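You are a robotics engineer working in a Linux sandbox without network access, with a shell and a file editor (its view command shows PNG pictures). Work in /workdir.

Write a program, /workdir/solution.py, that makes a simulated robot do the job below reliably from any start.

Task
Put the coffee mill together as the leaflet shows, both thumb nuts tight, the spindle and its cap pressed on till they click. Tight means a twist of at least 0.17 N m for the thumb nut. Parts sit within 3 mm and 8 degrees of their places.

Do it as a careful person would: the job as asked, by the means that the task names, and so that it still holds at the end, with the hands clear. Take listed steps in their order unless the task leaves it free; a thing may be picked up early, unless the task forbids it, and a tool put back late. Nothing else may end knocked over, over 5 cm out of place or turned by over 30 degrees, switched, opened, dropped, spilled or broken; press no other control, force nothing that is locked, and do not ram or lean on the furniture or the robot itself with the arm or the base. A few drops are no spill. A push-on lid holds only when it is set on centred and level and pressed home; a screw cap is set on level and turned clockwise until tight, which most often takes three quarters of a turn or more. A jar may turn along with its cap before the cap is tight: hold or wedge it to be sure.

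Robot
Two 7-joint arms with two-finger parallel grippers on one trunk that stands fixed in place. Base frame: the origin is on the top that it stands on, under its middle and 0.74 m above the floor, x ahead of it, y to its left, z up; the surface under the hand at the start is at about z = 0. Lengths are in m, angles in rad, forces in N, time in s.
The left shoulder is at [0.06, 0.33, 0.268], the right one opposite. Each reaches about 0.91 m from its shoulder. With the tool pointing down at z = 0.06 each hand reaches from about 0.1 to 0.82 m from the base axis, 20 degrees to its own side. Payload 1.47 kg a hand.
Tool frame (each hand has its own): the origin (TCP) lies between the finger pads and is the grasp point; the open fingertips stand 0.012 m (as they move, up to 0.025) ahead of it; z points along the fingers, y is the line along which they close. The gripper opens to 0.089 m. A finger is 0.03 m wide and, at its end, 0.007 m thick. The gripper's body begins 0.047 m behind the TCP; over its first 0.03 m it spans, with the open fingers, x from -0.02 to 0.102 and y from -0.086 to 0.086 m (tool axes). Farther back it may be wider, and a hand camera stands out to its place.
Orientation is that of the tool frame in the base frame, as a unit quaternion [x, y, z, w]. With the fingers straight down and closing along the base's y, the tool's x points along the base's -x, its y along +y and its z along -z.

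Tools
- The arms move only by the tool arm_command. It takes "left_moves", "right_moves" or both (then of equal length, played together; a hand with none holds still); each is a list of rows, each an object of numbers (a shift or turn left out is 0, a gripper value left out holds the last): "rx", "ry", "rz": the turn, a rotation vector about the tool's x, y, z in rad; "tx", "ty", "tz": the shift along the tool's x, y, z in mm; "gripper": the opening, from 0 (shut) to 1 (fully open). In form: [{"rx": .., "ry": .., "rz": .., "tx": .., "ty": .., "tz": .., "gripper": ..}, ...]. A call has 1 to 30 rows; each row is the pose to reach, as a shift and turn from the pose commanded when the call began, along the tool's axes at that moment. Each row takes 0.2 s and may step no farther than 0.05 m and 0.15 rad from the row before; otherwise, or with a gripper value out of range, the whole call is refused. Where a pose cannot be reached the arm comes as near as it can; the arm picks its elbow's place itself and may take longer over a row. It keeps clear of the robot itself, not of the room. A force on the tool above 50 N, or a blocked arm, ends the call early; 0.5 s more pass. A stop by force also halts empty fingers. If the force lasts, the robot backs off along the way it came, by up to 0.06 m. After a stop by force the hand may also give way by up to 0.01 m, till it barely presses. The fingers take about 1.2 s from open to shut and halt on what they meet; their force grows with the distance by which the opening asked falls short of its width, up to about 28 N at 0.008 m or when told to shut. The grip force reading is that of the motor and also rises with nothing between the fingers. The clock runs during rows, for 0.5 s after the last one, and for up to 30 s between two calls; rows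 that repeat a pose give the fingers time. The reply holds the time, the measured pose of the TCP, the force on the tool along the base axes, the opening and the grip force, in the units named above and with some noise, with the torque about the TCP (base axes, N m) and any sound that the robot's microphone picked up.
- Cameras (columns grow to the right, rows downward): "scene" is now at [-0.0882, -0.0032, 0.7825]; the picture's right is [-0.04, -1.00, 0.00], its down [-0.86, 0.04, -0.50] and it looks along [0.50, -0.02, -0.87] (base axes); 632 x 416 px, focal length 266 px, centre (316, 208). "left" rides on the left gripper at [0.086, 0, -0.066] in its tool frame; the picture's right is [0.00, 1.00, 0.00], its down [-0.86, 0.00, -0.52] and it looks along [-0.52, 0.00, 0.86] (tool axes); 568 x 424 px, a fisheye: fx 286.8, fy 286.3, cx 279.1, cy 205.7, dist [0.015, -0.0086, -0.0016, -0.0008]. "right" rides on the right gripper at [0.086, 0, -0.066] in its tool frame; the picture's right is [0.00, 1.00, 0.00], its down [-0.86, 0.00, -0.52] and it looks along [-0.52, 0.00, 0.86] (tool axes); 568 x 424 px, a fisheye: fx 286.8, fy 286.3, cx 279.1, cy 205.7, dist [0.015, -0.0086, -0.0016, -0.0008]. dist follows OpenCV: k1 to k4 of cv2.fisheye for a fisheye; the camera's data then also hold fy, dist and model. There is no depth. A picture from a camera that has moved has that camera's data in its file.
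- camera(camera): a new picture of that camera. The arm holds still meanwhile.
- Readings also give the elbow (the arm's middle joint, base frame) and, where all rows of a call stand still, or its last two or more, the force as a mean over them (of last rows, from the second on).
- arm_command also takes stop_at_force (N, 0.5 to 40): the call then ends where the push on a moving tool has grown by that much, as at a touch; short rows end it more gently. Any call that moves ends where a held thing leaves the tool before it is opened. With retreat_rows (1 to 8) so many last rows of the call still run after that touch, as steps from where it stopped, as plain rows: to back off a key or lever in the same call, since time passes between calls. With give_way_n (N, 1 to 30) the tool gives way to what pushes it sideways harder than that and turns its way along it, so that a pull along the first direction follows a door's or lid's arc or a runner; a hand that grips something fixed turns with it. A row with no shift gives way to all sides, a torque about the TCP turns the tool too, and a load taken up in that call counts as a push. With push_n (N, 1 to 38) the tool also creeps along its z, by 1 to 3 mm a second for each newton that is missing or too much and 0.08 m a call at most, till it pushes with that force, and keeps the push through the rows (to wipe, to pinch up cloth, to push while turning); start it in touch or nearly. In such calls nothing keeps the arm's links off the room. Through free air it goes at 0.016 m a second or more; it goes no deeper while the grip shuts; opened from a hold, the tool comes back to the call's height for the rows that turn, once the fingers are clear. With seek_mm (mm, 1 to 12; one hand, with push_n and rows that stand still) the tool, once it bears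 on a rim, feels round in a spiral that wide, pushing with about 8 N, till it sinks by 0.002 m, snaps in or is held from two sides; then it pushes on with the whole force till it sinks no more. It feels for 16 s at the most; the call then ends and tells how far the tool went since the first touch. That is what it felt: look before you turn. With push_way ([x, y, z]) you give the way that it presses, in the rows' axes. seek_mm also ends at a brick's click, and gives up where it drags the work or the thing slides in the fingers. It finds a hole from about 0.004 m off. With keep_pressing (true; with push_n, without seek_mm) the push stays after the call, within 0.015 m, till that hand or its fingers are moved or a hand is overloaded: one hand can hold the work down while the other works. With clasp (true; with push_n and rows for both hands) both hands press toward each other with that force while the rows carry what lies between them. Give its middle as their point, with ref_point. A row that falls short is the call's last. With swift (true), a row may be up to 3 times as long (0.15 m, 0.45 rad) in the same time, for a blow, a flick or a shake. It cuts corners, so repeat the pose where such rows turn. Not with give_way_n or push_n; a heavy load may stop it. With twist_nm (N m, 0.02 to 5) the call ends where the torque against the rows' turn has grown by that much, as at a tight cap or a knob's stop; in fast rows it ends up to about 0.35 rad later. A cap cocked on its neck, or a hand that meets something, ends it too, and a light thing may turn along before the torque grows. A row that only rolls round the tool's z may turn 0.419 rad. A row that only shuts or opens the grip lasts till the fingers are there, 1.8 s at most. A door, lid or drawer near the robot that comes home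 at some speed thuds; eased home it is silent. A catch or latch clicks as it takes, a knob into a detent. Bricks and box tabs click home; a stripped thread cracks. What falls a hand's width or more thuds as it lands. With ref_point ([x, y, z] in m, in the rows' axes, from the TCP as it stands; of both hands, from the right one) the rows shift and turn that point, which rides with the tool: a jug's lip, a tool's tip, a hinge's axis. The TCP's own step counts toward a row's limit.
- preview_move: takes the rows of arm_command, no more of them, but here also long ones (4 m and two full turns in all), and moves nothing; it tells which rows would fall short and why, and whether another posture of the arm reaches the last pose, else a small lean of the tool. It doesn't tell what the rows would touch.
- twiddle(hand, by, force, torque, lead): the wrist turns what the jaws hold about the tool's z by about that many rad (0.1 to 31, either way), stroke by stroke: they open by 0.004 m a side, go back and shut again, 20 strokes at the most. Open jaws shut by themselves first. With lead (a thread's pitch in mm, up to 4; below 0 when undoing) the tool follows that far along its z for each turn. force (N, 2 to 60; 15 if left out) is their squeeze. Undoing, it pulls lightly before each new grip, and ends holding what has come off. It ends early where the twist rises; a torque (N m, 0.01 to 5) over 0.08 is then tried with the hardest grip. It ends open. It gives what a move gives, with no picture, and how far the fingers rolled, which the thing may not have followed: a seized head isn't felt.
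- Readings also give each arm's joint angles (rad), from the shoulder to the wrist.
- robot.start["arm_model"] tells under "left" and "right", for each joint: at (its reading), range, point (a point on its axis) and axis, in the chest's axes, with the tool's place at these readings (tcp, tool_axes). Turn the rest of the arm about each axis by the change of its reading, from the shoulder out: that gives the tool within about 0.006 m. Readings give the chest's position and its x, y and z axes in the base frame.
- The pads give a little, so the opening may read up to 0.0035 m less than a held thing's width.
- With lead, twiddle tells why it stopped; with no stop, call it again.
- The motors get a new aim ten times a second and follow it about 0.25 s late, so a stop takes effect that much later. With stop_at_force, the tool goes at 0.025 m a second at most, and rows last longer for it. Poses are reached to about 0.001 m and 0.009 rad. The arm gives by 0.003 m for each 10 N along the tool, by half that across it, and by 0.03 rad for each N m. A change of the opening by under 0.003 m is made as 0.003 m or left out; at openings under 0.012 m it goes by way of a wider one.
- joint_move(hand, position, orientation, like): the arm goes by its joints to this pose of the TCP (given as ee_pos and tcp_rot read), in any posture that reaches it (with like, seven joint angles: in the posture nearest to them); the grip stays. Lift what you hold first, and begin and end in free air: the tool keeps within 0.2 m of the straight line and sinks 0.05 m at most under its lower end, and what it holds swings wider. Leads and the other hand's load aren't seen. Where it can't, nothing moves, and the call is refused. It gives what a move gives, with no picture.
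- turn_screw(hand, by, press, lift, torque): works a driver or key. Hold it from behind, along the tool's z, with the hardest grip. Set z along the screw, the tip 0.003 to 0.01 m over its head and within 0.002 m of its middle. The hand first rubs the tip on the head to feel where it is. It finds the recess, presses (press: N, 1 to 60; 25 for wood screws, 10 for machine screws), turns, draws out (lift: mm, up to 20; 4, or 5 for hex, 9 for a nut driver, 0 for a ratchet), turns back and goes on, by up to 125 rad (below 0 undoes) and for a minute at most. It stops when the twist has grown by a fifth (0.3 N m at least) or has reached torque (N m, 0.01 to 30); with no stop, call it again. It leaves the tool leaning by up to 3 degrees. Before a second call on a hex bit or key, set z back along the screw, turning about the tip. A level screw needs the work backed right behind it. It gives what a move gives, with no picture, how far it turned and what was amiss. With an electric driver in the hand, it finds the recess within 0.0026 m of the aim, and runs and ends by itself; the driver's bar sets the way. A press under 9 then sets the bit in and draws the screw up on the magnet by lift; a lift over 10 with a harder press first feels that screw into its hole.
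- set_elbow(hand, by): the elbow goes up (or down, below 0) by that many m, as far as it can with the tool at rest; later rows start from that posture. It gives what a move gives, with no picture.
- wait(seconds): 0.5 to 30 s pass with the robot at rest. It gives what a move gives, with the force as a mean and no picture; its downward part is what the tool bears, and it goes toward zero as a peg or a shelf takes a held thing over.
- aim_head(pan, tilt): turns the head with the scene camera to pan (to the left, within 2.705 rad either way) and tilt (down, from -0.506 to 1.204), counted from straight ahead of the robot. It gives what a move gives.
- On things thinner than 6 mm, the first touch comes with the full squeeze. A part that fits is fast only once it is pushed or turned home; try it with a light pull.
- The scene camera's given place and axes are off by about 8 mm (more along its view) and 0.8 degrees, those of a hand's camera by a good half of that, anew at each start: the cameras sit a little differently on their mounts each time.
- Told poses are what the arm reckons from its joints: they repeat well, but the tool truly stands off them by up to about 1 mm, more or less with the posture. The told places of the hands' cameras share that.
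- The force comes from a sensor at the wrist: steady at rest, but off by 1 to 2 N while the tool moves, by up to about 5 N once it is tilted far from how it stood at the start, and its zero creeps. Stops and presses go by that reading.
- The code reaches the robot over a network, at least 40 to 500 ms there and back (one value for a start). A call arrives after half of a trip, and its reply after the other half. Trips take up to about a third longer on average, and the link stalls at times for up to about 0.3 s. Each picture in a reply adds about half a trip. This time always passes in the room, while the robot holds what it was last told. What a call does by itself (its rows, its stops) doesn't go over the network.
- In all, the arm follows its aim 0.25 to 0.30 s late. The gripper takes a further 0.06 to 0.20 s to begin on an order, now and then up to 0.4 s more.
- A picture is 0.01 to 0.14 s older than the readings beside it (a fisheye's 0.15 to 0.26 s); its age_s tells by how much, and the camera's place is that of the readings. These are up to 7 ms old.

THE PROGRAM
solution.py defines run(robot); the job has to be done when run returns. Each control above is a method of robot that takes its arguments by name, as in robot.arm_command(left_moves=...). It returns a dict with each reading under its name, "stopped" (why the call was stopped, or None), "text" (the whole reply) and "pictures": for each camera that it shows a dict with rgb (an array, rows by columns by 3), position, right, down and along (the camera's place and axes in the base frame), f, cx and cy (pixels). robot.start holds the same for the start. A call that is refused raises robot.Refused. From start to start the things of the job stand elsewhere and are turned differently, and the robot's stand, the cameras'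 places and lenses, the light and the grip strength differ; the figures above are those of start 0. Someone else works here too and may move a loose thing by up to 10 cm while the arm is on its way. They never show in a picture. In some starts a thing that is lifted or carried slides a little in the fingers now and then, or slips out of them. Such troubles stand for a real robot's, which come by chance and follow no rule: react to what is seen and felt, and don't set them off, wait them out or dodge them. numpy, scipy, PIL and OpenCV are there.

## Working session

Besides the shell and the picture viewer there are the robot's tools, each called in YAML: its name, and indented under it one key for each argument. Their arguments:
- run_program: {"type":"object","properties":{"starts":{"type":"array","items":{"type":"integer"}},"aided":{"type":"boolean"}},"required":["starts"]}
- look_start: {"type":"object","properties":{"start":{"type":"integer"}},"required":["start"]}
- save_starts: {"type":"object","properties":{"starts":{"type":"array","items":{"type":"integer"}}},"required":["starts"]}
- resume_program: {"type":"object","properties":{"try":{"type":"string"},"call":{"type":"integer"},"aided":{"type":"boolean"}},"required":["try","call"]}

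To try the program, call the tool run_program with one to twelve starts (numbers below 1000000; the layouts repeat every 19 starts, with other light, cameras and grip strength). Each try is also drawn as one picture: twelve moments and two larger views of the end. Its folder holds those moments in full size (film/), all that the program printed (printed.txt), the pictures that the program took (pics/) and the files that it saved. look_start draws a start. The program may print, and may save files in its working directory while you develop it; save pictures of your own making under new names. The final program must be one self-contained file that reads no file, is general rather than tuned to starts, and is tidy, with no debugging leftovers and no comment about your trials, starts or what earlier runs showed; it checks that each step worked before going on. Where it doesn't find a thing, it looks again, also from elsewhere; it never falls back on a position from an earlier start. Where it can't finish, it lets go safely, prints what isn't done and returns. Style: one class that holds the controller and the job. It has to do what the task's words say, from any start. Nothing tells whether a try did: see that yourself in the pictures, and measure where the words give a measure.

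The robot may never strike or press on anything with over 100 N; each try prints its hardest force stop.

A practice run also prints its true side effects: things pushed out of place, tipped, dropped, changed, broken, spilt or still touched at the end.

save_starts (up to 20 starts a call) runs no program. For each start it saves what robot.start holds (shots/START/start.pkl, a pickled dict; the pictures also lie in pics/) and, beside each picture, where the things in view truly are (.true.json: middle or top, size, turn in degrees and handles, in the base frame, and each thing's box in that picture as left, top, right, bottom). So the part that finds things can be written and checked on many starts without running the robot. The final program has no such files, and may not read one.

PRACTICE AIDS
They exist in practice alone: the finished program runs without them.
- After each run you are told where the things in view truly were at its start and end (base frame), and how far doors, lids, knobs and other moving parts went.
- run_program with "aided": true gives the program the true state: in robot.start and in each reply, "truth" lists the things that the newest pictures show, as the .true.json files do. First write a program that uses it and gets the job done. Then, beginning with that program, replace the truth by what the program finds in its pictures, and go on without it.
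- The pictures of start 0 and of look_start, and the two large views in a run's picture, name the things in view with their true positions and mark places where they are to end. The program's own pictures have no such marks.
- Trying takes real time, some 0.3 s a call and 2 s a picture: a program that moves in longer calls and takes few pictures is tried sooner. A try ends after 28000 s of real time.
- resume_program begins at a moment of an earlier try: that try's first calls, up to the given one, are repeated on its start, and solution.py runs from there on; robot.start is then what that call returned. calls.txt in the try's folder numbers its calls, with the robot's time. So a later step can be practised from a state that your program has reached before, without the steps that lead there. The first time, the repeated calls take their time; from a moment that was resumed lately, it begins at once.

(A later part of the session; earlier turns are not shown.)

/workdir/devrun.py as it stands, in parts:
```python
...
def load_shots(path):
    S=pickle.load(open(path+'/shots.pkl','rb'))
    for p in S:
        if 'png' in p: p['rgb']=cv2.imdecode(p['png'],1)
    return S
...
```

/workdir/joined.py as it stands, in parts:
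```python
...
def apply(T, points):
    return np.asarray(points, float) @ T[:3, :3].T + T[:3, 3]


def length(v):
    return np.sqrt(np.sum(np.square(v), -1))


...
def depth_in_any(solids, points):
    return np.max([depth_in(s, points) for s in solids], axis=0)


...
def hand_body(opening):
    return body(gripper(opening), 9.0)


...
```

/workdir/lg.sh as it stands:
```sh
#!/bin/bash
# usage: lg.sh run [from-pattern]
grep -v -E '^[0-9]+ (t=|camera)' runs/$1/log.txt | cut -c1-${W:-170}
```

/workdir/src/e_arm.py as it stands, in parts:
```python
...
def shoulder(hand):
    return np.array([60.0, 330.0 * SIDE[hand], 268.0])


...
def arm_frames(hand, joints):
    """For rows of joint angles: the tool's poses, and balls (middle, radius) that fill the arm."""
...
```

```bash
cd /workdir && sed -n '66,205p' runs/022_start2/log.txt | grep -v -E 'camera' | sed -e "s/'last': //; s/'rows': /n/; s/'stop_at_force'/sf/; s/ M \[[^]]*\]//" | cut -c1-290 | awk 'NR<=50 || (NR>=58 && NR<=66) || NR>=78'
```

```text
79 t=172.9 arm_command left {sf: 6, n7, {'tx': 21.89, 'ty': 0.16, 'tz': 21.27}} p [139.3, 53.2, 48.8] F [-1.4, 0.3, -0.4] o 64.7 g 0.1 
80 t=174.8 arm_command left {n1, {'gripper': 0.0}} p [139.4, 52.7, 49.2] F [-1.4, 0.2, -0.2] o 56.6 g 27.6 
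  grasp off [0.18 0.11 0.08] opening 56.6 56.3
    TRUE hold drawer [ 0.28  0.06 -0.28] tilt 0 0.1 
83 t=178.0 arm_command left {n4, {'tx': -38.88, 'ty': 0.05, 'tz': -38.9}} p [139.2, 53.1, 104.2] F [-1.5, 0.3, -1.1] o 56.6 g 27.5 
84 t=180.4 arm_command left {n6, {'tx': -138.43, 'ty': 0.18, 'tz': -138.48}} p [138.0, 53.1, 300.0] F [-1.2, 0.4, -1.1] o 56.6 g 27.8 
85 t=182.4 joint_move left {} p [263.2, 15.4, 320.7] F [0.3, 0.3, -1.7] o 56.6 g 27.3 
86 t=184.2 joint_move left {} p [168.5, -100.2, 299.9] F [1.0, -0.1, -1.6] o 56.6 g 26.6 
87 t=185.8 arm_command left {n6, {'tx': 131.65, 'ty': -0.07, 'tz': 139.4}} p [169.3, -99.9, 178.3] F [1.1, 0.0, -1.5] o 56.6 g 27.2 left hand out of reach, approached as far as the arm can: row 4 (row 4: the arm would meet the other arm; short by 0.007 m and 0.0 rad)
88 t=187.6 arm_command left {n4, {'tx': -83.97, 'ty': 0.04, 'tz': -88.09}} p [169.3, -100.5, 300.7] F [1.0, -0.2, -1.2] o 56.6 g 27.4 
REFUSED joint_move it found no way there; nothing moved
89 t=189.0 arm_command left {n2, {'tx': -33.92, 'ty': -0.02, 'tz': -35.78}} p [169.6, -100.0, 349.4] F [0.9, -0.2, -1.4] o 56.6 g 27.3 
REFUSED joint_move it found no way there; nothing moved
90 t=191.6 joint_move left {} p [356.1, 147.6, 399.8] F [-0.8, 0.1, -1.2] o 56.6 g 27.1 
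91 t=193.2 joint_move left {} p [310.0, 325.6, 460.1] F [0.0, -0.1, -0.3] o 56.6 g 26.7 
REFUSED joint_move it found no way there; nothing moved
REFUSED joint_move it found no way there; nothing moved
92 t=195.7 joint_move left {} p [341.6, 147.2, 333.5] F [0.2, 0.2, -1.9] o 56.6 g 27.3 
93 t=198.1 joint_move left {} p [168.7, -100.9, 220.2] F [1.2, -0.1, -1.4] o 56.6 g 27.2 
94 t=199.3 arm_command left {n4, {'tx': 77.01, 'ty': 0.01, 'tz': 81.38}} p [169.3, -100.3, 177.8] F [0.9, 0.0, -1.3] o 56.6 g 26.8 left hand out of reach, approached as far as the arm can: row 2 (row 2: the arm would meet the other arm; short by 0.014 m and 0.0 rad)
TROUBLE drawer: no way for the arm 199.3
95 t=202.1 arm_command left {sf: 15, n3, {'tx': -35.99, 'tz': -37.81}} p [169.0, -99.8, 230.0] F [1.0, 0.1, -1.6] o 56.6 g 27.6 
96 t=204.0 arm_command left {n4, {'tx': -82.73, 'ty': 0.01, 'tz': -86.93}} p [169.4, -99.6, 350.3] F [0.9, 0.0, -1.6] o 56.6 g 27.5 
97 t=206.9 joint_move left {} p [348.1, 440.7, 351.4] F [-2.0, 0.6, 0.7] o 30.0 g 1.1 heard: thud stopped (left hand): the held thing left the tool; the commanded pose is now the measured one
98 t=208.9 arm_command left {n1, {'gripper': 0.68}} p [348.3, 440.8, 351.1] F [-2.0, 0.5, 0.7] o 60.5 g 0.2 
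TROUBLE drawer: the drawer slipped out of the fingers 208.9
99 t=211.3 joint_move left {} p [380.0, 421.5, 198.8] F [0.5, -0.2, 0.2] o 60.5 g 0.0 
102 t=217.1 joint_move left {} p [517.1, 310.1, 246.9] F [-0.2, -0.1, 0.0] o 60.5 g 0.0 
103 t=219.2 joint_move left {} p [289.3, 427.3, 254.9] F [-0.4, -0.2, 0.4] o 60.5 g 0.0 
  known [('collar', 0.9, 0), ('grip', 0.6, 0)] missing []
drawer | drawer drawer left 19 33.375 3.0
106 t=227.2 arm_command left {n1, {'gripper': 0.79}} p [289.8, 427.2, 254.9] F [-0.3, -0.2, 0.2] o 70.6 g 0.0 
107 t=228.4 arm_command left {n2, {'tx': 6.97, 'ty': -0.04, 'tz': -44.56}} p [289.8, 428.1, 300.6] F [-0.5, -0.1, 0.3] o 70.6 g 0.0 
108 t=234.1 joint_move left {} p [309.9, 325.0, 459.9] F [-0.2, 0.1, 0.3] o 70.6 g 0.1 
TROUBLE drawer: no way for the arm 234.1
drawer | drawer drawer left -35 28.708333333333332 3.9
109 t=235.4 arm_command left {n1, {'gripper': 0.79}} p [309.9, 325.0, 459.8] F [0.0, -0.1, 0.1] o 70.6 g 0.0 
110 t=241.2 joint_move left {} p [321.3, 435.3, 299.7] F [-1.3, 0.5, 0.9] o 70.6 g 0.1 
111 t=243.1 arm_command left {n6, {'tx': -114.59, 'ty': 0.05, 'tz': 164.19}} p [320.8, 435.9, 99.3] F [-1.4, 0.4, 0.2] o 70.6 g 0.0 
  located drawer [ 0.13 -0.2   0.  ] 0.82 0.84
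114 t=245.9 arm_command left {n1, {'tx': -14.52, 'ty': 0.39, 'tz': 20.38}} p [321.6, 435.9, 74.8] F [-1.4, 0.5, 0.3] o 70.6 g 0.1 
115 t=248.1 arm_command left {sf: 6, n7, {'tx': -17.3, 'ty': -0.32, 'tz': 24.91, 'ry': -0.01}} p [321.0, 435.7, 44.5] F [-1.6, 0.3, 0.4] o 70.6 g 0.1 
116 t=250.1 arm_command left {n1, {'gripper': 0.0}} p [321.0, 435.6, 44.7] F [-1.5, 0.5, 0.9] o 56.6 g 27.3 
  grasp off [ 0.29 -0.18 -0.07] opening 56.6 56.3
    TRUE hold drawer [ 0.16 -0.28  0.06] tilt 0 0.2 
119 t=253.4 arm_command left {n4, {'tx': 31.43, 'ty': 0.02, 'tz': -45.14}} p [320.5, 435.5, 99.7] F [-1.6, 0.3, 0.1] o 56.6 g 27.3 
120 t=255.8 arm_command left {n8, {'tx': 143.03, 'ty': 0.08, 'tz': -205.41}} p [320.8, 435.8, 350.2] F [-1.6, 0.3, -0.2] o 56.6 g 27.4 
REFUSED joint_move it found no way there; nothing moved
121 t=258.0 joint_move left {} p [240.5, 43.5, 309.2] F [0.0, -0.1, -1.1] o 56.6 g 27.4 
122 t=259.6 joint_move left {} p [173.0, -99.2, 139.7] F [0.6, 0.0, -1.0] o 56.6 g 26.9 
129 t=268.7 arm_command left {sf: 5, n18, {'tx': 43.5, 'ty': 0.57, 'tz': 30.31, 'ry': 0.03}} p [178.1, -98.6, 98.6] F [0.1, -0.5, -1.2] o 56.6 g 27.5 stopped in row 6 (left hand): the force on the tool changed by as much as was asked; the commanded pose now lies on the row's line, as far a
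  in 40.0 0 0 47.5 [ 0.5  -0.09 -1.2 ]
130 t=269.6 arm_command left {n1, {'tx': -4.3, 'ty': -0.53, 'tz': -3.15, 'rz': -0.01}} p [175.8, -98.4, 98.0] F [0.7, -0.3, -1.0] o 56.6 g 27.2 
131 t=270.6 arm_command left {n2, {'tx': -2.65, 'ty': 0.47, 'tz': -1.88}} p [175.8, -98.5, 98.0] F [0.8, -0.3, -1.1] o 56.6 g 27.2 left hand out of reach, approached as far as the arm can: row 1 (row 1: the arm would meet the other arm; short by 0.006 m and 0.0 rad)
132 t=272.8 arm_command left {sf: 5, n18, {'tx': 40.45, 'ty': 0.45, 'tz': 28.73, 'ry': 0.02}} p [178.0, -98.6, 99.3] F [0.1, -0.6, -1.1] o 56.6 g 28.0 stopped in row 7 (left hand): the force on the tool changed by as much as was asked; the commanded pose now lies on the row's line, as far 
  in 40.0 -0.8 0 47.6 [ 0.59 -0.13 -1.1 ]
133 t=273.7 arm_command left {n1, {'tx': -5.03, 'ty': -0.51, 'tz': -1.84}} p [174.8, -99.4, 97.9] F [0.7, -0.3, -1.3] o 56.6 g 28.1 
134 t=274.9 arm_command left {n2, {'tx': -0.63, 'ty': -0.11, 'tz': -2.58, 'rx': -0.01, 'ry': -0.01}} p [174.0, -99.8, 99.7] F [0.6, -0.3, -1.0] o 56.6 g 27.9 
135 t=277.0 arm_command left {sf: 5, n18, {'tx': 42.39, 'ty': -0.22, 'tz': 29.72, 'ry': 0.03}} p [178.1, -98.1, 100.3] F [0.1, -0.6, -0.8] o 56.6 g 27.9 stopped in row 6 (left hand): the force on the tool changed by as much as was asked; the commanded pose now lies on the row's line, as fa
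TROUBLE drawer: the drawer would not go in 287.4
144 t=291.7 arm_command left {sf: 15, n5, {'tx': 48.06, 'ty': -0.06, 'tz': -72.16}} p [172.5, -98.3, 230.5] F [0.7, -0.2, -1.2] o 56.6 g 27.4 
145 t=293.8 arm_command left {n4, {'tx': 66.24, 'ty': -0.08, 'tz': -99.46}} p [172.2, -97.8, 349.4] F [0.8, 0.0, -1.9] o 56.6 g 27.4 
146 t=295.8 joint_move left {} p [382.1, 82.6, 421.2] F [-0.9, 0.2, -0.7] o 56.6 g 27.4 
147 t=300.4 joint_move left {} p [310.1, 324.7, 460.3] F [0.0, -0.1, -0.2] o 56.6 g 27.5 
148 t=305.8 joint_move left {} p [172.9, -99.8, 219.8] F [0.5, -0.2, -1.0] o 56.6 g 28.3 
149 t=307.4 arm_command left {n4, {'tx': -63.75, 'ty': 0.16, 'tz': 96.77}} p [172.2, -100.6, 104.0] F [0.6, -0.1, -1.2] o 56.6 g 27.5 
    TRUE hold drawer [-3.95  0.46  8.66] tilt 8 1.4 SLID
  case [-0.24 -0.08 -0.09] 0.42
  in hand [ 1.22  0.21  0.29  0.08 -0.  ] [-0.06 -0.11 -9.05  4.75  0.  ] 0.18 -0.1
152 t=310.5 arm_command left {n2, {'tx': 19.81, 'ty': -0.08, 'tz': -30.18}} p [173.2, -99.7, 139.9] F [0.8, 0.0, -1.5] o 56.6 g 27.9 
REFUSED joint_move it found no way there; nothing moved
153 t=311.9 arm_command left {n2, {'tx': 22.0, 'ty': -0.09, 'tz': -33.52}} p [172.5, -99.6, 179.9] F [0.4, -0.4, -1.1] o 56.6 g 28.5 
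154 t=313.1 joint_move left {} p [169.1, -101.2, 179.7] F [0.6, -0.1, -1.2] o 56.6 g 27.4 
155 t=314.3 arm_command left {n2, {'tx': -41.58, 'ty': -0.09, 'tz': 52.71}} p [169.0, -101.5, 144.6] F [0.6, -0.2, -1.3] o 56.6 g 27.8 left hand out of reach, approached as far as the arm can: row 2 (row 2: the arm would meet the other arm; short by 0.032 m and 0.0 rad)
TROUBLE drawer: no way for the arm 314.3
156 t=319.2 arm_command left {sf: 15, n5, {'tx': 52.6, 'ty': -0.06, 'tz': -67.28}} p [168.6, -100.7, 230.0] F [0.8, -0.1, -1.4] o 56.6 g 27.3 
TROUBLE drawer: no way for the arm 319.2
157 t=323.6 joint_move left {} p [402.8, 198.9, 474.4] F [-1.2, 0.0, -0.1] o 56.6 g 28.2 
158 t=327.1 joint_move left {} p [309.7, 325.1, 460.1] F [-0.3, 0.0, -0.1] o 56.6 g 27.1 
159 t=332.6 joint_move left {} p [348.7, 382.4, 236.3] F [-0.8, 0.1, 0.3] o 56.6 g 27.6 
160 t=334.0 joint_move left {} p [347.4, 436.4, 101.8] F [-1.9, 0.4, 0.0] o 56.6 g 27.7 
161 t=338.7 arm_command left {sf: 2.5, n22, {'tx': -35.1, 'ty': -0.76, 'tz': 42.35}} p [347.1, 435.2, 54.5] F [-1.8, 0.3, 0.4] o 56.6 g 27.6 stopped in row 19 (left hand): the force on the tool changed by as much as was asked; the commanded pose now lies on the row's line, as far along as 
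162 t=340.1 arm_command left {n1, {'gripper': 0.77}} p [347.1, 435.2, 54.5] F [-1.9, 0.5, 0.3] o 68.3 g 0.0 
163 t=341.4 arm_command left {n3, {'tx': 32.01, 'ty': -0.07, 'tz': -38.41}} p [347.2, 435.0, 104.9] F [-1.7, 0.4, 0.2] o 68.3 g 0.1 
164 t=343.5 arm_command left {n6, {'tx': 124.3, 'ty': -0.44, 'tz': -150.38}} p [347.1, 435.1, 300.2] F [-2.1, 0.5, 0.2] o 68.3 g 0.1 
165 t=348.2 joint_move left {} p [385.1, 415.4, 300.1] F [-0.3, 0.0, -0.2] o 68.3 g 0.0 
166 t=349.7 arm_command left {n4, {'tx': 8.48, 'ty': 0.23, 'tz': 117.44}} p [385.6, 415.3, 182.6] F [-0.5, 0.0, 0.3] o 68.3 g 0.1 
169 t=352.7 arm_command left {n2, {'tx': -2.65, 'ty': 0.2, 'tz': -37.31}} p [384.7, 414.9, 219.5] F [-0.6, -0.2, -0.1] o 68.3 g 0.0 
170 t=356.8 joint_move left {} p [339.0, 423.6, 220.3] F [-0.9, 0.0, -0.1] o 68.3 g 0.0 
171 t=357.8 arm_command left {n1, {'tx': -12.34, 'ty': -0.08, 'tz': 24.41}} p [338.7, 422.7, 193.0] F [-1.3, 0.1, -0.1] o 68.3 g 0.0 
174 t=360.7 arm_command left {n1, {'tx': 11.7, 'ty': -0.04, 'tz': -24.11}} p [338.7, 422.3, 219.5] F [-0.9, -0.1, -0.1] o 68.3 g 0.0 
175 t=366.4 joint_move left {} p [302.6, 385.8, 219.8] F [0.0, -0.2, -0.1] o 68.3 g 0.1 
176 t=367.5 arm_command left {n2, {'tx': 1.92, 'ty': 0.12, 'tz': 37.4}} p [302.3, 386.9, 182.0] F [-0.2, -0.2, 0.4] o 68.3 g 0.1 
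  inspected [('drawer', 0.87, 0), ('drawer', 0.87, 0), ('drawer', 0.87, 0)]
drawer | drawer None left -35 28.708333333333332 3.0
179 t=375.6 arm_command left {n1, {'gripper': 0.79}} p [302.4, 387.0, 182.4] F [-0.1, -0.3, 0.1] o 68.3 g 0.0 
180 t=377.2 arm_command left {n4, {'tx': -8.48, 'ty': 0.04, 'tz': -117.29}} p [303.0, 388.0, 299.9] F [0.1, -0.3, -0.2] o 68.3 g 0.0 
181 t=383.4 joint_move left {} p [342.5, 437.8, 299.8] F [-1.8, 0.2, 0.3] o 68.3 g 0.0 
182 t=385.4 arm_command left {n6, {'tx': -114.95, 'ty': -0.06, 'tz': 164.06}} p [343.0, 437.9, 99.9] F [-1.3, 0.4, 0.3] o 68.3 g 0.0 
  located drawer [-0.87 -0.2  -0.  ] 0.83 0.87
185 t=388.1 arm_command left {n1, {'tx': -15.11, 'ty': -0.01, 'tz': 20.1}} p [343.4, 437.4, 74.4] F [-1.6, 0.4, 0.7] o 68.3 g 0.0 
186 t=390.3 arm_command left {sf: 6, n7, {'tx': -17.44, 'ty': 0.03, 'tz': 24.32}} p [343.6, 436.8, 44.3] F [-1.7, 0.2, 0.3] o 68.3 g 0.1 
187 t=392.4 arm_command left {n1, {'gripper': 0.0}} p [343.4, 436.8, 44.4] F [-1.7, 0.3, 0.6] o 56.6 g 27.2 
  grasp off [-0.1  -0.51  0.02] opening 56.6 56.3
    TRUE hold drawer [ 0.21 -0.63  0.22] tilt 0 0.2 
190 t=395.6 arm_command left {n4, {'tx': 31.69, 'ty': -0.1, 'tz': -44.95}} p [342.8, 437.1, 99.5] F [-1.7, 0.3, -0.4] o 56.6 g 27.6 
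TROUBLE drawer: no way for the arm 395.6
191 t=398.8 arm_command left {sf: 15, n7, {'tx': 75.2, 'ty': -0.25, 'tz': -106.65}} p [342.8, 437.1, 157.9] F [-2.0, 0.3, 0.4] o 26.5 g 1.8 stopped in row 4 (left hand): the held thing left the tool; the commanded pose is now the measured one
192 t=400.6 arm_command left {n1, {'gripper': 0.68}} p [342.7, 437.1, 158.2] F [-1.6, 0.3, 0.3] o 60.8 g 0.1 
193 t=402.4 arm_command left {n5, {'tx': 81.24, 'ty': -0.02, 'tz': -116.22}} p [342.8, 437.1, 299.7] F [-1.6, 0.3, 0.1] o 60.8 g 0.1 
```

```bash
cd /workdir && grep -H -B0 'left the tool' runs/0{1[4-9],2*}_start*/log.txt | sed -E "s/runs\///; s/\/log.txt//; s/\{.*\} p/p/; s/ F \[.* o / o /" | cut -c1-130; echo; grep -H -E 'slipped|SLID' runs/0{1[4-9],2*}_start*/log.txt | sed -E "s/runs\///; s/\/log.txt//" | cut -c1-130
```

```text
018_start13:321 t=623.6 arm_command right p [316.5, -63.2, 185.3] o 11.2 g 28.5 the right tool went since the first touch: [0.0, -
--
018_start5:193 t=358.4 joint_move left p [432.5, 70.7, 221.1] o 0.0 g 23.0 heard: thud stopped (left hand): the held thing left th
--
018_start5:221 t=413.2 joint_move left p [418.1, 32.8, 220.5] o 0.0 g 23.2 heard: thud stopped (left hand): the held thing left th
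--
021_start9:193 t=347.5 arm_command left p [365.4, 527.1, 180.5] o 9.9 g 1.2 stopped in row 3 (left hand): the held thing left the 
--
021_start9:321 t=557.7 arm_command left p [68.2, 205.0, 101.6] o 32.5 g 1.4 stopped in row 4 (left hand): the held thing left the 
--
021_start9:426 t=852.3 arm_command right p [502.2, -242.1, 88.7] o 0.0 g 22.3 stopped in row 1 (right hand): the held thing left t
--
022_start10:203 t=397.5 joint_move left p [393.3, 291.5, 193.8] o 0.0 g 21.2 heard: thud stopped (left hand): the held thing left 
--
022_start12:149 t=282.9 arm_command left p [286.9, 426.2, 97.8] o 0.0 g 21.8 stopped in row 4 (left hand): the held thing left the
--
022_start12:484 t=1181.5 arm_command left p [244.2, -189.7, 93.6] o 0.0 g 16.8 stopped in row 4 (left hand): the held thing left t
--
022_start18:89 t=177.9 joint_move left p [327.2, 162.2, 153.2] o 32.5 g 1.4 heard: thud stopped (left hand): the held thing left t
--
022_start18:231 t=427.0 arm_command left p [593.7, 335.0, 89.1] o 27.3 g 0.8 stopped in row 4 (left hand): the held thing left the
--
022_start2:97 t=206.9 joint_move left p [348.1, 440.7, 351.4] o 30.0 g 1.1 heard: thud stopped (left hand): the held thing left th
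--
022_start2:191 t=398.8 arm_command left p [342.8, 437.1, 157.9] o 26.5 g 1.8 stopped in row 4 (left hand): the held thing left the

018_start13:  TROUBLE the washer slipped out of the fingers 623.6
018_start5:  TROUBLE the cone slipped out of the fingers 358.4
018_start5:  TROUBLE the cone slipped out of the fingers 413.2
018_start6:    TRUE hold drawer [-0.68 -0.28  4.38] tilt 2 0.2 SLID
018_start6:    TRUE hold drawer [-4.14  0.94  9.34] tilt 8 0.3 SLID
018_start7:    TRUE hold spring [ 3.53 -0.47 -2.25] tilt 10 0.1 SLID
021_start9:    TRUE hold drawer [ 2.14 -0.75  3.62] tilt 5 1.4 SLID
021_start9:TROUBLE ring: the ring slipped out of the fingers 349.1
021_start9:TROUBLE hopper: the hopper slipped out of the fingers 559.4
021_start9:TROUBLE second nut: the nut slipped out of the fingers 853.7
022_start1:    TRUE hold grip [ 1.63  0.43 -2.07] tilt 3 2.6 SLID
022_start10:TROUBLE spring: the spring slipped out of the fingers 398.9
022_start12:TROUBLE cone: the cone slipped out of the fingers 284.2
022_start12:TROUBLE cap: the cap slipped out of the fingers 1183.0
022_start18:TROUBLE drawer: the drawer slipped out of the fingers 179.8
022_start18:    TRUE hold cone [-0.05 -0.72  3.04] tilt 1 0.2 SLID
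022_start18:TROUBLE ring: the ring slipped out of the fingers 428.6
022_start18:    TRUE hold grip [1.62 0.54 3.02] tilt 5 5.3 SLID
022_start2:TROUBLE drawer: the drawer slipped out of the fingers 208.9
022_start2:    TRUE hold drawer [-3.95  0.46  8.66] tilt 8 1.4 SLID
022_start2:    TRUE hold crank [ 0.48 -1.08 -5.71] tilt 7 0.3 SLID
022_start2:    TRUE hold crank [ 0.29 -0.68 -6.08] tilt 7 0.2 SLID
```

```bash
cd /workdir && ./lg.sh 022_start1 | grep -v -E 'checkpoint' | awk '/^grip/{f=1} f' | cut -c1-110 | awk '/poke/{n++; if(n%16>0 && n%16<=11) print; next} {print}' | head -90
```

```text
grip | grip None left -55 26.5 4.3
  located grip [0.37 0.01 0.12] 0.8 0.89
  grasp off [-0.43 -0.03 -0.55] opening 24.8 24.5
    TRUE hold grip [ 0.38 -0.24  0.2 ] tilt 180 179.1 
  inspected [('grip', 0.81, 83), ('grip', 0.24, 0), ('grip', 0.81, 83)]
grip | grip grip left 45 26.5 3.6
  located grip [ 0.06 -0.01  0.18] 0.72 0.81
  grasp off [-0.09 -1.18  0.26] opening 24.4 24.5
    TRUE hold grip [ 0.51 -0.33 -0.1 ] tilt 82 82.7 
    TRUE hold grip [-0.49  0.26 -0.03] tilt 6 6.0 
  case [ 1.05 -0.64  1.02] 0.31
  in hand [-1.98  0.56  0.23  0.22  0.  ] [-2.74  0.56  0.26  0.4   0.  ] -0.0 -0.02
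  crank [-0.03 -0.02  0.24 -0.    0.61  0.29] 0.27
  poke [0. 0.] [ 0.12 -0.21] 18.5 [ 0.01 -0.73  2.48] False
  poke [-1.  0.] [-1.22 -0.55] 19.0 [-0.22 -0.92  2.08] False
  poke [1.  0.2] [1.06 0.1 ] 19.0 [-0.21 -0.65  2.39] False
  poke [-0.4  0.6] [-0.49  1.29] 18.4 [ 0.01 -1.01  2.57] False
  poke [0.4 1. ] [-0.13  1.06] 18.7 [-0.06 -0.94  2.57] False
  poke [-1.2  0.6] [-1.54  1.23] 18.8 [-0.15 -0.85  2.18] False
  poke [0.8 1. ] [-0.    1.06] 18.5 [-0.07 -0.93  2.37] False
  poke [-1.   0.4] [-1.06  0.58] 18.7 [-0.25 -0.45  2.9 ] False
  poke [1.2 1. ] [1.29 0.87] 19.0 [-0.35 -0.21  2.21] False
  poke [-2.   0.4] [-2.71 -0.16] 18.7 [ 0.08 -0.66  2.58] False
  poke [0.  0.2] [-0.23 -0.29] 18.8 [-0.07 -0.93  2.27] False
TROUBLE grip: the grip would not go on 1316.3
    TRUE hold grip [ 1.74  0.35 -1.22] tilt 3 3.0 
  case [0.3  0.23 0.58] 0.38
  in hand [-0.28  0.07 -0.02 -0.27  0.  ] [-0.49  0.07 -0.05 -0.55  0.  ] 0.0 -0.01
  crank [-0.07  0.19 -0.35 -0.    0.19  0.02] 0.29
  poke [0. 0.] [0.37 0.43] 18.8 [-0.08 -0.93  2.68] False
  poke [-1.2  0. ] [-1.69  0.27] 18.9 [-0.01 -0.86  2.48] False
  poke [ 1.2 -0.4] [-0.09 -0.4 ] 18.4 [ 0.05 -0.78  2.28] False
  poke [-1. -1.] [-1.02 -0.87] 18.6 [-0.16 -0.99  2.28] False
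  poke [ 0.8 -1. ] [ 0.7  -0.36] 18.7 [-0.1  -0.91  1.98] False
  poke [-0.6  0.8] [-1.25  0.83] 18.7 [-0.01 -0.86  2.58] False
  poke [1.6 0.4] [ 1.06 -0.01] 18.7 [-0.24 -0.76  1.99] False
  poke [ 0.  -1.4] [-0.96 -1.23] 18.6 [-0.23 -0.63  2.19] False
  poke [ 2.  -0.6] [ 1.41 -0.38] 18.9 [-0.15 -0.85  2.48] False
  poke [-2.2 -0.6] [-2.79 -1.04] 18.8 [-0.02 -0.99  2.27] False
  poke [0.8 1.2] [0.87 0.91] 18.8 [-0.09 -0.63  2.18] False
TROUBLE grip: the grip would not go on 1372.2
    TRUE hold grip [ 1.63  0.43 -2.07] tilt 3 2.6 SLID
  case [0.01 0.02 0.11] 0.37
  in hand [-0.06  0.   -0.   -0.18  0.  ] [-0.33 -0.01 -0.06 -0.54  0.  ] 0.0 -0.02
  crank [-0.    0.16 -0.44 -0.    0.15 -0.17] 0.3
  poke [0. 0.] [-0.05 -0.74] 18.6 [ 0.12 -0.99  2.27] False
  poke [1.2 0.2] [0.84 0.21] 19.0 [-0.15 -0.56  2.29] False
  poke [-1.2  0.2] [-1.44  0.42] 18.6 [-0.08 -0.64  2.48] False
  poke [-0.2  1.2] [0.15 1.08] 19.1 [ 0.14 -0.29  2.29] False
  poke [-1.4 -1. ] [-1.68 -1.06] 18.7 [-0.23 -0.62  2.09] False
  poke [ 1.4 -1. ] [ 0.79 -1.05] 18.6 [-0.22 -0.78  2.49] False
  poke [2.4 0. ] [1.62 0.55] 18.8 [ 0.19 -0.63  2.08] False
  poke [-2.6  0. ] [-2.78  0.1 ] 18.7 [ 0.05 -1.06  2.37] False
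  poke [-1.4  1.6] [-2.18  1.5 ] 18.7 [ 0.05 -0.78  2.28] False
  poke [-0.4 -1.8] [-0.77 -1.15] 18.5 [ 0.21 -0.94  2.67] False
  poke [1.2 1.8] [1.08 1.98] 18.8 [ 0.27 -0.57  2.08] False
TROUBLE grip: the grip would not go on 1428.8
  inspected [('grip', 0.93, 0), ('grip', 0.93, 0), ('grip', 0.49, 28)]
grip | grip grip right 0 26.5 0.8
  located grip [-0.2   0.01 -0.  ] 0.95 0.93
  grasp off [-0.1  -0.18  0.3 ] opening 24.8 24.5
    TRUE hold grip [ 0.28 -0.01 -0.5 ] tilt 0 0.4 
    TRUE hold grip [0.28 0.02 0.31] tilt 2 2.6 
  case [-2.01 -0.12 -1.46] 0.45
  in hand [-0.18  0.1  -0.63 -0.52 -0.  ] [-0.74  0.15 -1.65 -1.44 -0.  ] 0.03 0.01
  crank [-0.04 -0.01  0.07 -0.   -0.11 -0.12] 0.31
  poke [0. 0.] [0.35 0.07] -2.4 [0.17 0.   1.79] False
  seated [ 0.12 -0.11 -0.25  0.17 -0.  ] 0.47 203
The coffee mill is put together.
```

```bash
cd /workdir && nproc && sed -n 60,109p src/e_arm.py && cat > t_oa.py <<'E'
from devrun import *
S=load_shots('runs/022_start2')
for p in S:
    if 122<p['n']<153 and p['hand']=='left':
        n=p['now']; T,balls,r=arm_frames('left',np.array(n['left_joint angles'])); T2,b2,r2=arm_frames('right',np.array(n['right_joint angles']))
        print(p['n'],T[0][:3,3],T[0][:3,2],T[0][:3,0]); print(np.c_[balls[0],r,length((balls[0]-shoulder('right'))[:,:2]),(length(balls[0][:,None]-b2[0])-r[:,None]-r2).min(1)])
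        H=apply(T[0],hand_body(57).points); print('hand to right column',length((H-shoulder('right'))[:,:2]).min(),'left',length((H-shoulder('left'))[:,:2]).min(), 'mast',-depth_in_any(MAST.solids,H).max()); print(b2[0])
E
python t_oa.py; grep -h -o -E '\(row [0-9]+: [a-z ]+' runs/0{18,2*}_start*/log.txt | sed -E 's/\(row [0-9]+: //' | sort | uniq -c; grep -c REFUSED runs/02*_start*/log.txt
```

```text
2
    shared = (way * pin).sum(1)
    e1 = pin - shared[:, None] * way
    swivel = -shared * (elbow[:, :, 2] * u1).sum(1) / ((elbow[:, :, 2] * u3).sum(1) * length(e1) + 1e-12)
    psi = branch * np.arccos(np.clip(swivel, -1, 1))
    n = np.cos(psi)[:, None] * unit(e1) + np.sin(psi)[:, None] * np.cross(way, unit(e1))
    upper = np.stack([way, np.cross(n, way), n], 2) @ np.stack([u1, 0 * u1 + EY, u3], 1)
    rest = (upper @ elbow).transpose(0, 2, 1) @ last
    q = np.c_[np.arctan2(upper[:, 1, 2], upper[:, 0, 2]), np.arccos(np.clip(upper[:, 2, 2], -1, 1)),
              np.arctan2(upper[:, 2, 1], -upper[:, 2, 0]), q4, np.arctan2(-rest[:, 0, 1], rest[:, 1, 1]),
              np.arctan2(-rest[:, 2, 0], rest[:, 2, 2]), q7]
    q = q[(np.abs(bend) < 0.97) & (np.abs(swivel) < 1)]
    other = q * [1, -1, 1, 1, 1, 1, 1] - np.pi * np.sign(q) * [1, 0, 1, 0, 0, 0, 0]
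    q = np.r_[q, other] * joint_signs(hand)
    return q[np.all((q > JOINT_LOW + 0.1) & (q < JOINT_HIGH - 0.1), 1)]


def rest_pose(hand, height=460):
    return pose((310, 325 * SIDE[hand], height), tool_axes(-SIDE[hand] * np.pi / 2))


@lru_cache(None)
def rest_joints(hand):
    q = postures(hand, rest_pose(hand))
    return q[np.argmin(q[:, 2] ** 2 + q[:, 4] ** 2 + (q[:, 5] < 0))]


def tip_reach(opening):
    """How far the fingertips stand ahead of the TCP."""
    return np.sqrt(55 ** 2 - (opening / 2 - 9) ** 2) - 29.9


@lru_cache(None)
def gripper(opening):
    """The hand's solids in the tool frame, at an opening in whole millimetres."""
    tip, y = tip_reach(opening), opening / 2
    solids = [block((-21, 29), (-54, 54), (-80, -47), "hand"),
              block((-38, 38), (-52, 52), (-165, -80), "hand"),
              block((-60, -30), (-20, 20), (-126, -79), "hand"),
              block((72, 112), (-17, 17), (-104, -62), "hand"),
              block((30, 80), (-7, 7), (-130, -88), "hand")]
    knuckle = 56 + 0.36 * opening
    for s in (-1, 1):
        solids += [block((-15, 15), sorted((s * y, s * (y + 7))), (tip - 11, tip), "finger"),
                   block((-15, 15), sorted((s * y, s * (y + 13.5))), (tip - 39, tip - 10), "finger"),
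                   block((-16, 16), sorted((s * (y + 4), s * (y + 20))), (tip - 66, tip - 39), "finger"),
                   block((-8, 8), sorted((s * (y + 18), s * (y + 36))), (tip - 75, tip - 48), "finger"),
                   block((-8, 8), sorted((s * (y + 30), s * (knuckle + 2))), (tip - 95, tip - 59), "finger")]
    return solids


125 [172.61 -98.65 103.98] [ 0.52  0.19 -0.83] [0.78 0.3  0.55]
[[ 111.05  276.16  475.11   70.    608.3   493.76]
 [ 124.45  207.39  531.47   75.    541.24  424.86]
 [ 122.99  108.43  529.18   65.    442.94  340.26]
 [ 107.82   41.4   470.65   55.    374.47  290.11]
 [  91.53  -20.56  407.44   55.    311.05  228.96]
 [  74.87  -84.6   342.8    55.    245.85  180.44]
 [  34.67 -150.18  326.71   50.    181.6   121.86]
 [  70.83 -136.67  268.32   48.    193.63  181.61]]
hand to right column 140.48393671894752 left 367.1507352590813 mast 38.24072066810294
[[ -70.46 -333.    445.12]
 [ -71.5  -333.03  535.03]
 [ -24.26 -331.94  622.02]
 [  60.03 -330.    654.28]
 [ 146.3  -328.01  679.82]
 [ 234.83 -325.98  706.56]
 [ 310.86 -324.23  726.37]
 [ 310.7  -324.37  656.37]]
151 [ 172.03 -100.44  103.74] [ 0.51  0.2  -0.84] [0.78 0.31 0.55]
[[ 146.47  272.35  461.91   70.    608.53  502.57]
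 [ 167.96  202.59  514.41   75.    543.42  426.21]
 [ 164.64  103.65  514.82   65.    446.09  342.49]
 [ 137.99   35.69  461.72   55.    373.91  298.86]
 [ 109.44  -27.27  404.09   55.    306.74  232.1 ]
 [  80.24  -92.34  345.18   55.    238.52  176.03]
 [  36.07 -154.75  327.02   50.    176.88  118.89]
 [  71.71 -140.51  268.48   48.    189.85  179.43]]
hand to right column 137.12908798717817 left 369.3453557873606 mast 38.6761369489943
[[ -70.46 -333.    445.12]
 [ -71.5  -333.03  535.03]
 [ -24.26 -331.94  622.02]
 [  60.03 -330.    654.28]
 [ 146.3  -328.01  679.82]
 [ 234.83 -325.98  706.56]
 [ 310.86 -324.23  726.37]
 [ 310.7  -324.37  656.37]]
     16 the arm would meet the other arm
runs/020_start0/log.txt:0
runs/021_start4/log.txt:0
runs/021_start9/log.txt:0
runs/022_start1/log.txt:0
runs/022_start10/log.txt:0
runs/022_start11/log.txt:0
runs/022_start12/log.txt:3
runs/022_start15/log.txt:0
runs/022_start17/log.txt:0
runs/022_start18/log.txt:23
runs/022_start2/log.txt:6
```

```bash
cd /workdir && sed -n '60,170p' runs/022_start18/log.txt | grep -v -E 'camera|TRUE' | sed -E "s/'last': //; s/'rows': /n/; s/'stop_at_force'/sf/; s/ M \[[^]]*\]//; s/ F \[[^]]*\]//; s/\{n[0-9]+, \{[^}]*\}\}//; s/\{sf: [0-9.]+, n[0-9]+, \{[^}]*\}\}/sf/; s/REFUSED.*/R/" | cut -c1-200 | uniq -c | sed -E 's/^ +1 //' ; grep -n -B12 -A25 'pop' runs/022_start18/log.txt | grep -v -E 'camera' | sed -E "s/'last': //; s/'rows': /n/; s/'stop_at_force'/sf/; s/ M \[[^]]*\]//" | cut -c1-220
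```

```text
73 t=148.9 arm_command left  p [148.4, 162.5, 67.1] o 70.0 g 0.1 
74 t=151.0 arm_command left sf p [148.3, 163.2, 37.6] o 70.0 g 0.1 
75 t=152.9 arm_command left  p [148.2, 163.2, 37.8] o 56.3 g 26.9 
  grasp off [ 0.02  0.35 -0.14] opening 56.3 56.3
78 t=155.6 arm_command left  p [148.5, 162.9, 93.5] o 56.3 g 27.0 
79 t=157.1 arm_command left  p [148.7, 162.8, 179.4] o 56.3 g 27.0 
R
80 t=158.6 arm_command left  p [149.0, 163.2, 220.4] o 56.3 g 26.9 
R
81 t=159.7 arm_command left  p [149.4, 162.3, 259.8] o 56.3 g 26.8 
R
82 t=160.8 arm_command left  p [149.3, 162.7, 299.6] o 56.3 g 26.8 
R
83 t=162.0 arm_command left  p [149.3, 162.6, 350.5] o 56.3 g 26.4 
      2 R
84 t=163.9 joint_move left {} p [262.7, -36.6, 405.8] o 56.3 g 26.5 
R
85 t=165.4 joint_move left {} p [382.5, -72.5, 492.4] o 56.3 g 27.0 
     15 R
86 t=168.7 joint_move left {} p [506.1, 71.1, 695.4] o 56.3 g 26.6 
R
87 t=171.1 joint_move left {} p [505.4, 355.8, 697.8] o 56.3 g 26.4 
88 t=173.3 joint_move left {} p [309.3, 324.8, 459.9] o 56.3 g 26.4 
89 t=177.9 joint_move left {} p [327.2, 162.2, 153.2] o 32.5 g 1.4 heard: thud stopped (left hand): the held thing left the tool; the commanded pose is now the measured one
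90 t=179.8 arm_command left  p [327.6, 162.3, 153.3] o 60.9 g 0.1 
TROUBLE drawer: the drawer slipped out of the fingers 179.8
91 t=183.4 arm_command left sf p [327.0, 162.0, 229.7] o 60.9 g 0.1 
92 t=187.6 joint_move left {} p [331.2, 125.3, 199.1] o 60.9 g 0.2 
95 t=192.6 joint_move left {} p [346.1, 194.1, 199.5] o 60.9 g 0.0 
  known [('spring', 0.69, 0), ('hopper', 0.57, 0), ('drawer', 0.83, 3), ('grip', 0.51, 90)] missing []
98 t=203.0 joint_move left {} p [332.5, 90.8, 190.5] o 60.9 g 0.1 
101 t=206.7 joint_move left {} p [388.1, 175.9, 190.1] o 60.9 g 0.0 
104 t=210.5 joint_move left {} p [304.0, 215.9, 190.5] o 60.9 g 0.0 
  inspected [('drawer', 0.75, 0), ('drawer', 0.75, 0), ('drawer', 0.75, 0)]
107 t=239.9 joint_move left {} p [355.9, 113.7, 123.3] o 60.9 g 0.0 
110 t=244.1 joint_move left {} p [381.0, 117.7, 119.7] o 60.9 g 0.1 
113 t=248.1 joint_move left {} p [348.7, 136.7, 119.9] o 60.9 g 0.1 
  inspected [('grip', 0.2, 84), ('grip', 0.18, 0), ('grip', 0.28, 98)]
drawer | drawer drawer left 0 26.083333333333336 0.9
116 t=251.6 arm_command left  p [348.7, 136.7, 119.8] o 70.0 g 0.2 
117 t=253.2 joint_move left {} p [330.1, 167.7, 100.8] o 70.0 g 0.0 
  located drawer [-0.11  0.44  0.  ] 0.83 0.75
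120 t=255.5 arm_command left  p [330.1, 168.0, 75.0] o 70.0 g 0.1 
121 t=257.5 arm_command left sf p [331.5, 167.5, 46.2] o 70.0 g 0.0 
122 t=259.5 arm_command left  p [331.4, 167.6, 46.2] o 56.3 g 27.1 
  grasp off [ 0.21  0.63 -0.54] opening 56.3 56.3
125 t=262.1 arm_command left  p [331.3, 167.2, 101.2] o 56.3 g 27.3 
126 t=263.2 arm_command left  p [331.1, 167.2, 139.7] o 56.3 g 26.9 
127 t=264.4 joint_move left {} p [319.4, 158.6, 139.6] o 56.3 g 27.0 
128 t=265.4 arm_command left  p [317.9, 158.2, 97.6] o 56.3 g 27.5 
  case [-1.69 -0.9   0.19] 0.42
  in hand [ 0.95  0.44  0.31 -1.42 -0.  ] [ 1.88  0.46  0.32 -2.62 -0.  ] 0.02 0.02
131 t=268.9 arm_command left sf p [320.4, 159.2, 63.0] o 56.3 g 27.3 
132 t=271.2 arm_command left sf p [320.1, 159.4, 49.7] o 56.3 g 26.9 stopped in row 9 (left hand): the force on the tool changed by as much as was asked; the commanded pose now lies on the row's line,
133 t=272.2 arm_command left  p [319.9, 159.6, 50.1] o 56.3 g 26.8 
134 t=275.8 arm_command left sf p [317.2, 125.5, 48.7] o 56.3 g 26.8 stopped in row 15 (left hand): the force on the tool changed by as much as was asked; the commanded pose now lies on the row's line
  in -2.0 0 0 19.1 [-0.22  0.29  0.1 ]
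135 t=277.4 arm_command left  p [318.6, 159.2, 49.2] o 56.3 g 27.2 
136 t=278.5 arm_command left  p [320.9, 160.0, 49.2] o 56.3 g 26.9 
137 t=282.1 arm_command left sf p [317.7, 122.8, 48.0] o 56.3 g 26.9 stopped in row 16 (left hand): the force on the tool changed by as much as was asked; the commanded pose now lies on the row's line
  in -2.0 -0.8 0 16.4 [0.37 0.43 2.6 ]
138 t=283.8 arm_command left  p [319.2, 159.1, 47.5] o 56.3 g 27.0 
139 t=284.8 arm_command left  p [319.5, 160.0, 49.3] o 56.3 g 27.2 
140 t=286.4 arm_command left sf p [318.7, 154.1, 50.5] o 56.3 g 26.8 stopped in row 5 (left hand): the force on the tool changed by as much as was asked; the commanded pose now lies on the row's line,
  in -2.0 0.8 0 47.7 [-0.43 -1.03 -0.9 ]
141 t=287.3 arm_command left  p [320.9, 159.9, 51.6] o 56.3 g 27.2 
142 t=288.3 arm_command left  p [318.5, 159.4, 49.0] o 56.3 g 27.4 
143 t=290.3 arm_command left sf p [316.9, 150.5, 49.2] o 56.3 g 26.9 stopped in row 7 (left hand): the force on the tool changed by as much as was asked; the commanded pose now lies on the row's line,
  in -2.0 0 1.5 44.0 [ 0.07 -1.   -0.9 ]
144 t=291.3 arm_command left  p [318.8, 159.9, 50.2] o 56.3 g 27.4 
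145 t=292.3 arm_command left  p [320.9, 159.1, 49.9] o 56.3 g 27.4 
146 t=294.3 arm_command left sf p [320.5, 150.2, 49.3] o 56.3 g 27.2 stopped in row 7 (left hand): the force on the tool changed by as much as was asked; the commanded pose now lies on the row's line,
  in -2.0 0 -1.5 43.9 [-0.5  -1.54 -1.  ]
147 t=295.4 arm_command left  p [321.2, 159.3, 50.4] o 56.3 g 27.6 
148 t=296.6 arm_command left  p [320.7, 158.7, 94.8] o 56.3 g 28.0 
TROUBLE drawer: the drawer would not go in 296.6
149 t=302.6 arm_command left sf p [321.4, 158.6, 230.7] o 56.3 g 27.1 
150 t=303.8 joint_move left {} p [320.2, 159.5, 139.4] o 56.3 g 27.2 
151 t=304.8 arm_command left  p [319.5, 159.6, 97.6] o 56.3 g 27.3 
733-  case [-0.06  0.17 -0.01] 0.49
734-  in hand [-0.62 -0.06 -0.32 -0.32  0.  ] [-0.48 -0.06 -0.27 -0.33  0.  ] -0.0 -0.0
735-  crank [-0.13 -0.27  0.55 -0.08 -0.05  2.62] 0.36
736-610 t=1319.4 arm_command left {sf: 5, n3, {'tx': 8.87, 'ty': -1.13, 'tz': 6.07, 'rx': -0.04, 'ry': -0.04, 'rz': -0.03}} p [244.6, 19.4, 222.0] F [-1.9, 1.1, -1.1] o 24.5 g 27.7 
737-611 t=1321.6 arm_command left {sf: 2.5, n15, {'tx': 10.22, 'ty': -0.52, 'tz': 28.74}} p [245.1, 19.4, 211.8] F [-2.0, 1.0, 0.8] o 24.5 g 28.2 stopped in row 8 (left hand): the force on the tool changed by as much as 
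738-  poke [0. 0.] [-0.06  0.48] 16.6 [2.07 0.76 0.88] False
739-612 t=1322.7 arm_command left {sf: 5, n2, {'tx': -2.35, 'ty': -0.28, 'tz': -3.41}} p [245.0, 20.4, 215.9] F [-1.9, 0.9, -0.6] o 24.5 g 27.2 
740-613 t=1324.4 arm_command left {sf: 2.5, n15, {'tx': 7.69, 'ty': 0.45, 'tz': 22.63, 'rz': 0.01}} p [244.2, 20.4, 211.6] F [-1.9, 0.6, 0.8] o 24.5 g 28.2 stopped in row 6 (left hand): the force on the tool changed by a
741-  poke [1.  0.2] [1.29 0.46] 16.4 [1.71 0.96 0.88] False
742-614 t=1325.5 arm_command left {sf: 5, n2, {'tx': 0.99, 'ty': -0.28, 'tz': -4.6}} p [246.5, 19.1, 214.7] F [-1.9, 0.7, -1.1] o 24.5 g 28.7 
743-615 t=1327.2 arm_command left {sf: 2.5, n14, {'tx': 7.52, 'ty': 0.39, 'tz': 21.32, 'rx': 0.01}} p [246.0, 18.4, 211.4] F [-2.0, 0.8, 1.0] o 24.5 g 27.3 stopped in row 6 (left hand): the force on the tool changed by a
744-  poke [-1.2  0.2] [-1.4   0.51] 16.1 [1.92 0.89 1.08] False
745:616 t=1329.0 arm_command left {sf: 5.5, n7, {'tx': 2.71, 'ty': 0.02, 'tz': 7.53}} p [245.8, 18.5, 209.8] F [-1.9, 0.9, -0.6] o 24.5 g 28.0 heard: pop stopped in row 6 (left hand): the force on the tool changed by as 
746-617 t=1330.0 arm_command left {sf: 2.5, n9, {'tx': 6.16, 'ty': 0.05, 'tz': 17.23}} p [245.8, 19.0, 209.5] F [-2.0, 0.8, 0.2] o 24.5 g 27.8 stopped in row 3 (left hand): the force on the tool changed by as much as was
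747-  poke [-1.14  0.64] [-0.77  0.3 ] 14.2 [1.94 0.92 0.28] False
748-618 t=1331.5 arm_command left {sf: 5.5, n7, {'tx': 2.71, 'ty': 0.03, 'tz': 7.53}} p [245.8, 18.5, 209.5] F [-2.2, 1.1, 0.4] o 24.5 g 27.9 stopped in row 4 (left hand): the force on the tool changed by as much as was 
749-619 t=1332.7 arm_command left {sf: 2.5, n10, {'tx': 5.89, 'ty': 0.06, 'tz': 16.37, 'rz': 0.01}} p [245.8, 18.4, 209.5] F [-2.1, 1.0, 0.1] o 24.5 g 28.4 stopped in row 3 (left hand): the force on the tool changed by a
750-  poke [-1.13  0.64] [-1.21  0.71] 14.2 [2.16 0.86 0.19] False
751-620 t=1334.1 arm_command left {sf: 5.5, n7, {'tx': 2.7, 'ty': 0.01, 'tz': 7.53}} p [245.9, 18.1, 209.5] F [-2.1, 0.9, 0.2] o 24.5 g 28.2 stopped in row 4 (left hand): the force on the tool changed by as much as was a
752-621 t=1335.2 arm_command left {sf: 2.5, n10, {'tx': 5.88, 'ty': 0.02, 'tz': 16.38}} p [246.0, 18.0, 209.5] F [-1.8, 1.1, -0.1] o 24.5 g 27.6 stopped in row 3 (left hand): the force on the tool changed by as much as w
753-  poke [-1.49  0.84] [-1.63  0.84] 14.2 [ 2.03  0.57 -0.02] False
754-622 t=1336.5 arm_command left {n1, {'gripper': 0.38}} p [246.0, 18.1, 209.5] F [-2.0, 0.7, -0.7] o 34.3 g 0.0 
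755-623 t=1337.5 arm_command left {n2, {'tx': -10.15, 'ty': -0.79, 'tz': -31.91}} p [245.8, 18.6, 243.0] F [-1.5, 0.9, -0.9] o 34.3 g 0.1 
757-  seated [ 0.2  -0.24  0.85  0.08  0.  ] 0.05 193
758---- checkpoint spindle after call 625 t 1338.6
759-626 t=1340.5 arm_command left {n1, {'gripper': 0.0}} p [245.8, 18.7, 242.6] F [-1.6, 1.1, -0.9] o 0.0 g 22.8 
760-627 t=1341.7 joint_move left {} p [309.7, 30.6, 246.6] F [-1.3, 1.1, -1.1] o 0.0 g 22.6 
762-  case [-0.8   0.03  0.17] 0.56
763-630 t=1344.2 arm_command left {n3, {'tx': 0.18, 'ty': -0.57, 'tz': 24.74}} p [309.7, 31.2, 221.9] F [-1.4, 1.2, -0.9] o 0.0 g 23.0 
764-631 t=1347.2 arm_command left {sf: 3.0, n13, {'tx': 0.51, 'ty': 0.1, 'tz': 23.5, 'rx': -0.01}} p [310.5, 30.4, 203.3] F [-1.3, 1.3, -0.1] o 0.0 g 23.1 stopped in row 12 (left hand): the force on the tool changed by a
765-632 t=1351.3 arm_command left {sf: 22, n17, {'ty': -0.06, 'tz': 12.8}} p [310.8, 30.8, 202.0] F [-1.3, 1.4, -0.3] o 0.0 g 22.8 heard: snap stopped in row 17 (left hand): the force on the tool changed by as much as wa
766-  pressed 22 True [-1.3  1.4 -0.3]
767-  on top 1.8 0.5443119080666463
768-633 t=1352.3 arm_command left {n2, {'tx': -0.01, 'ty': 0.13, 'tz': -30.0}} p [310.0, 31.1, 231.9] F [-1.4, 1.2, -0.9] o 0.0 g 22.8 
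769---- checkpoint cap after call 633 t 1352.3
770-634 t=1353.5 arm_command left {n1, {'gripper': 0.0}} p [310.1, 31.0, 231.9] F [-1.4, 1.2, -1.0] o 0.0 g 22.2 
```

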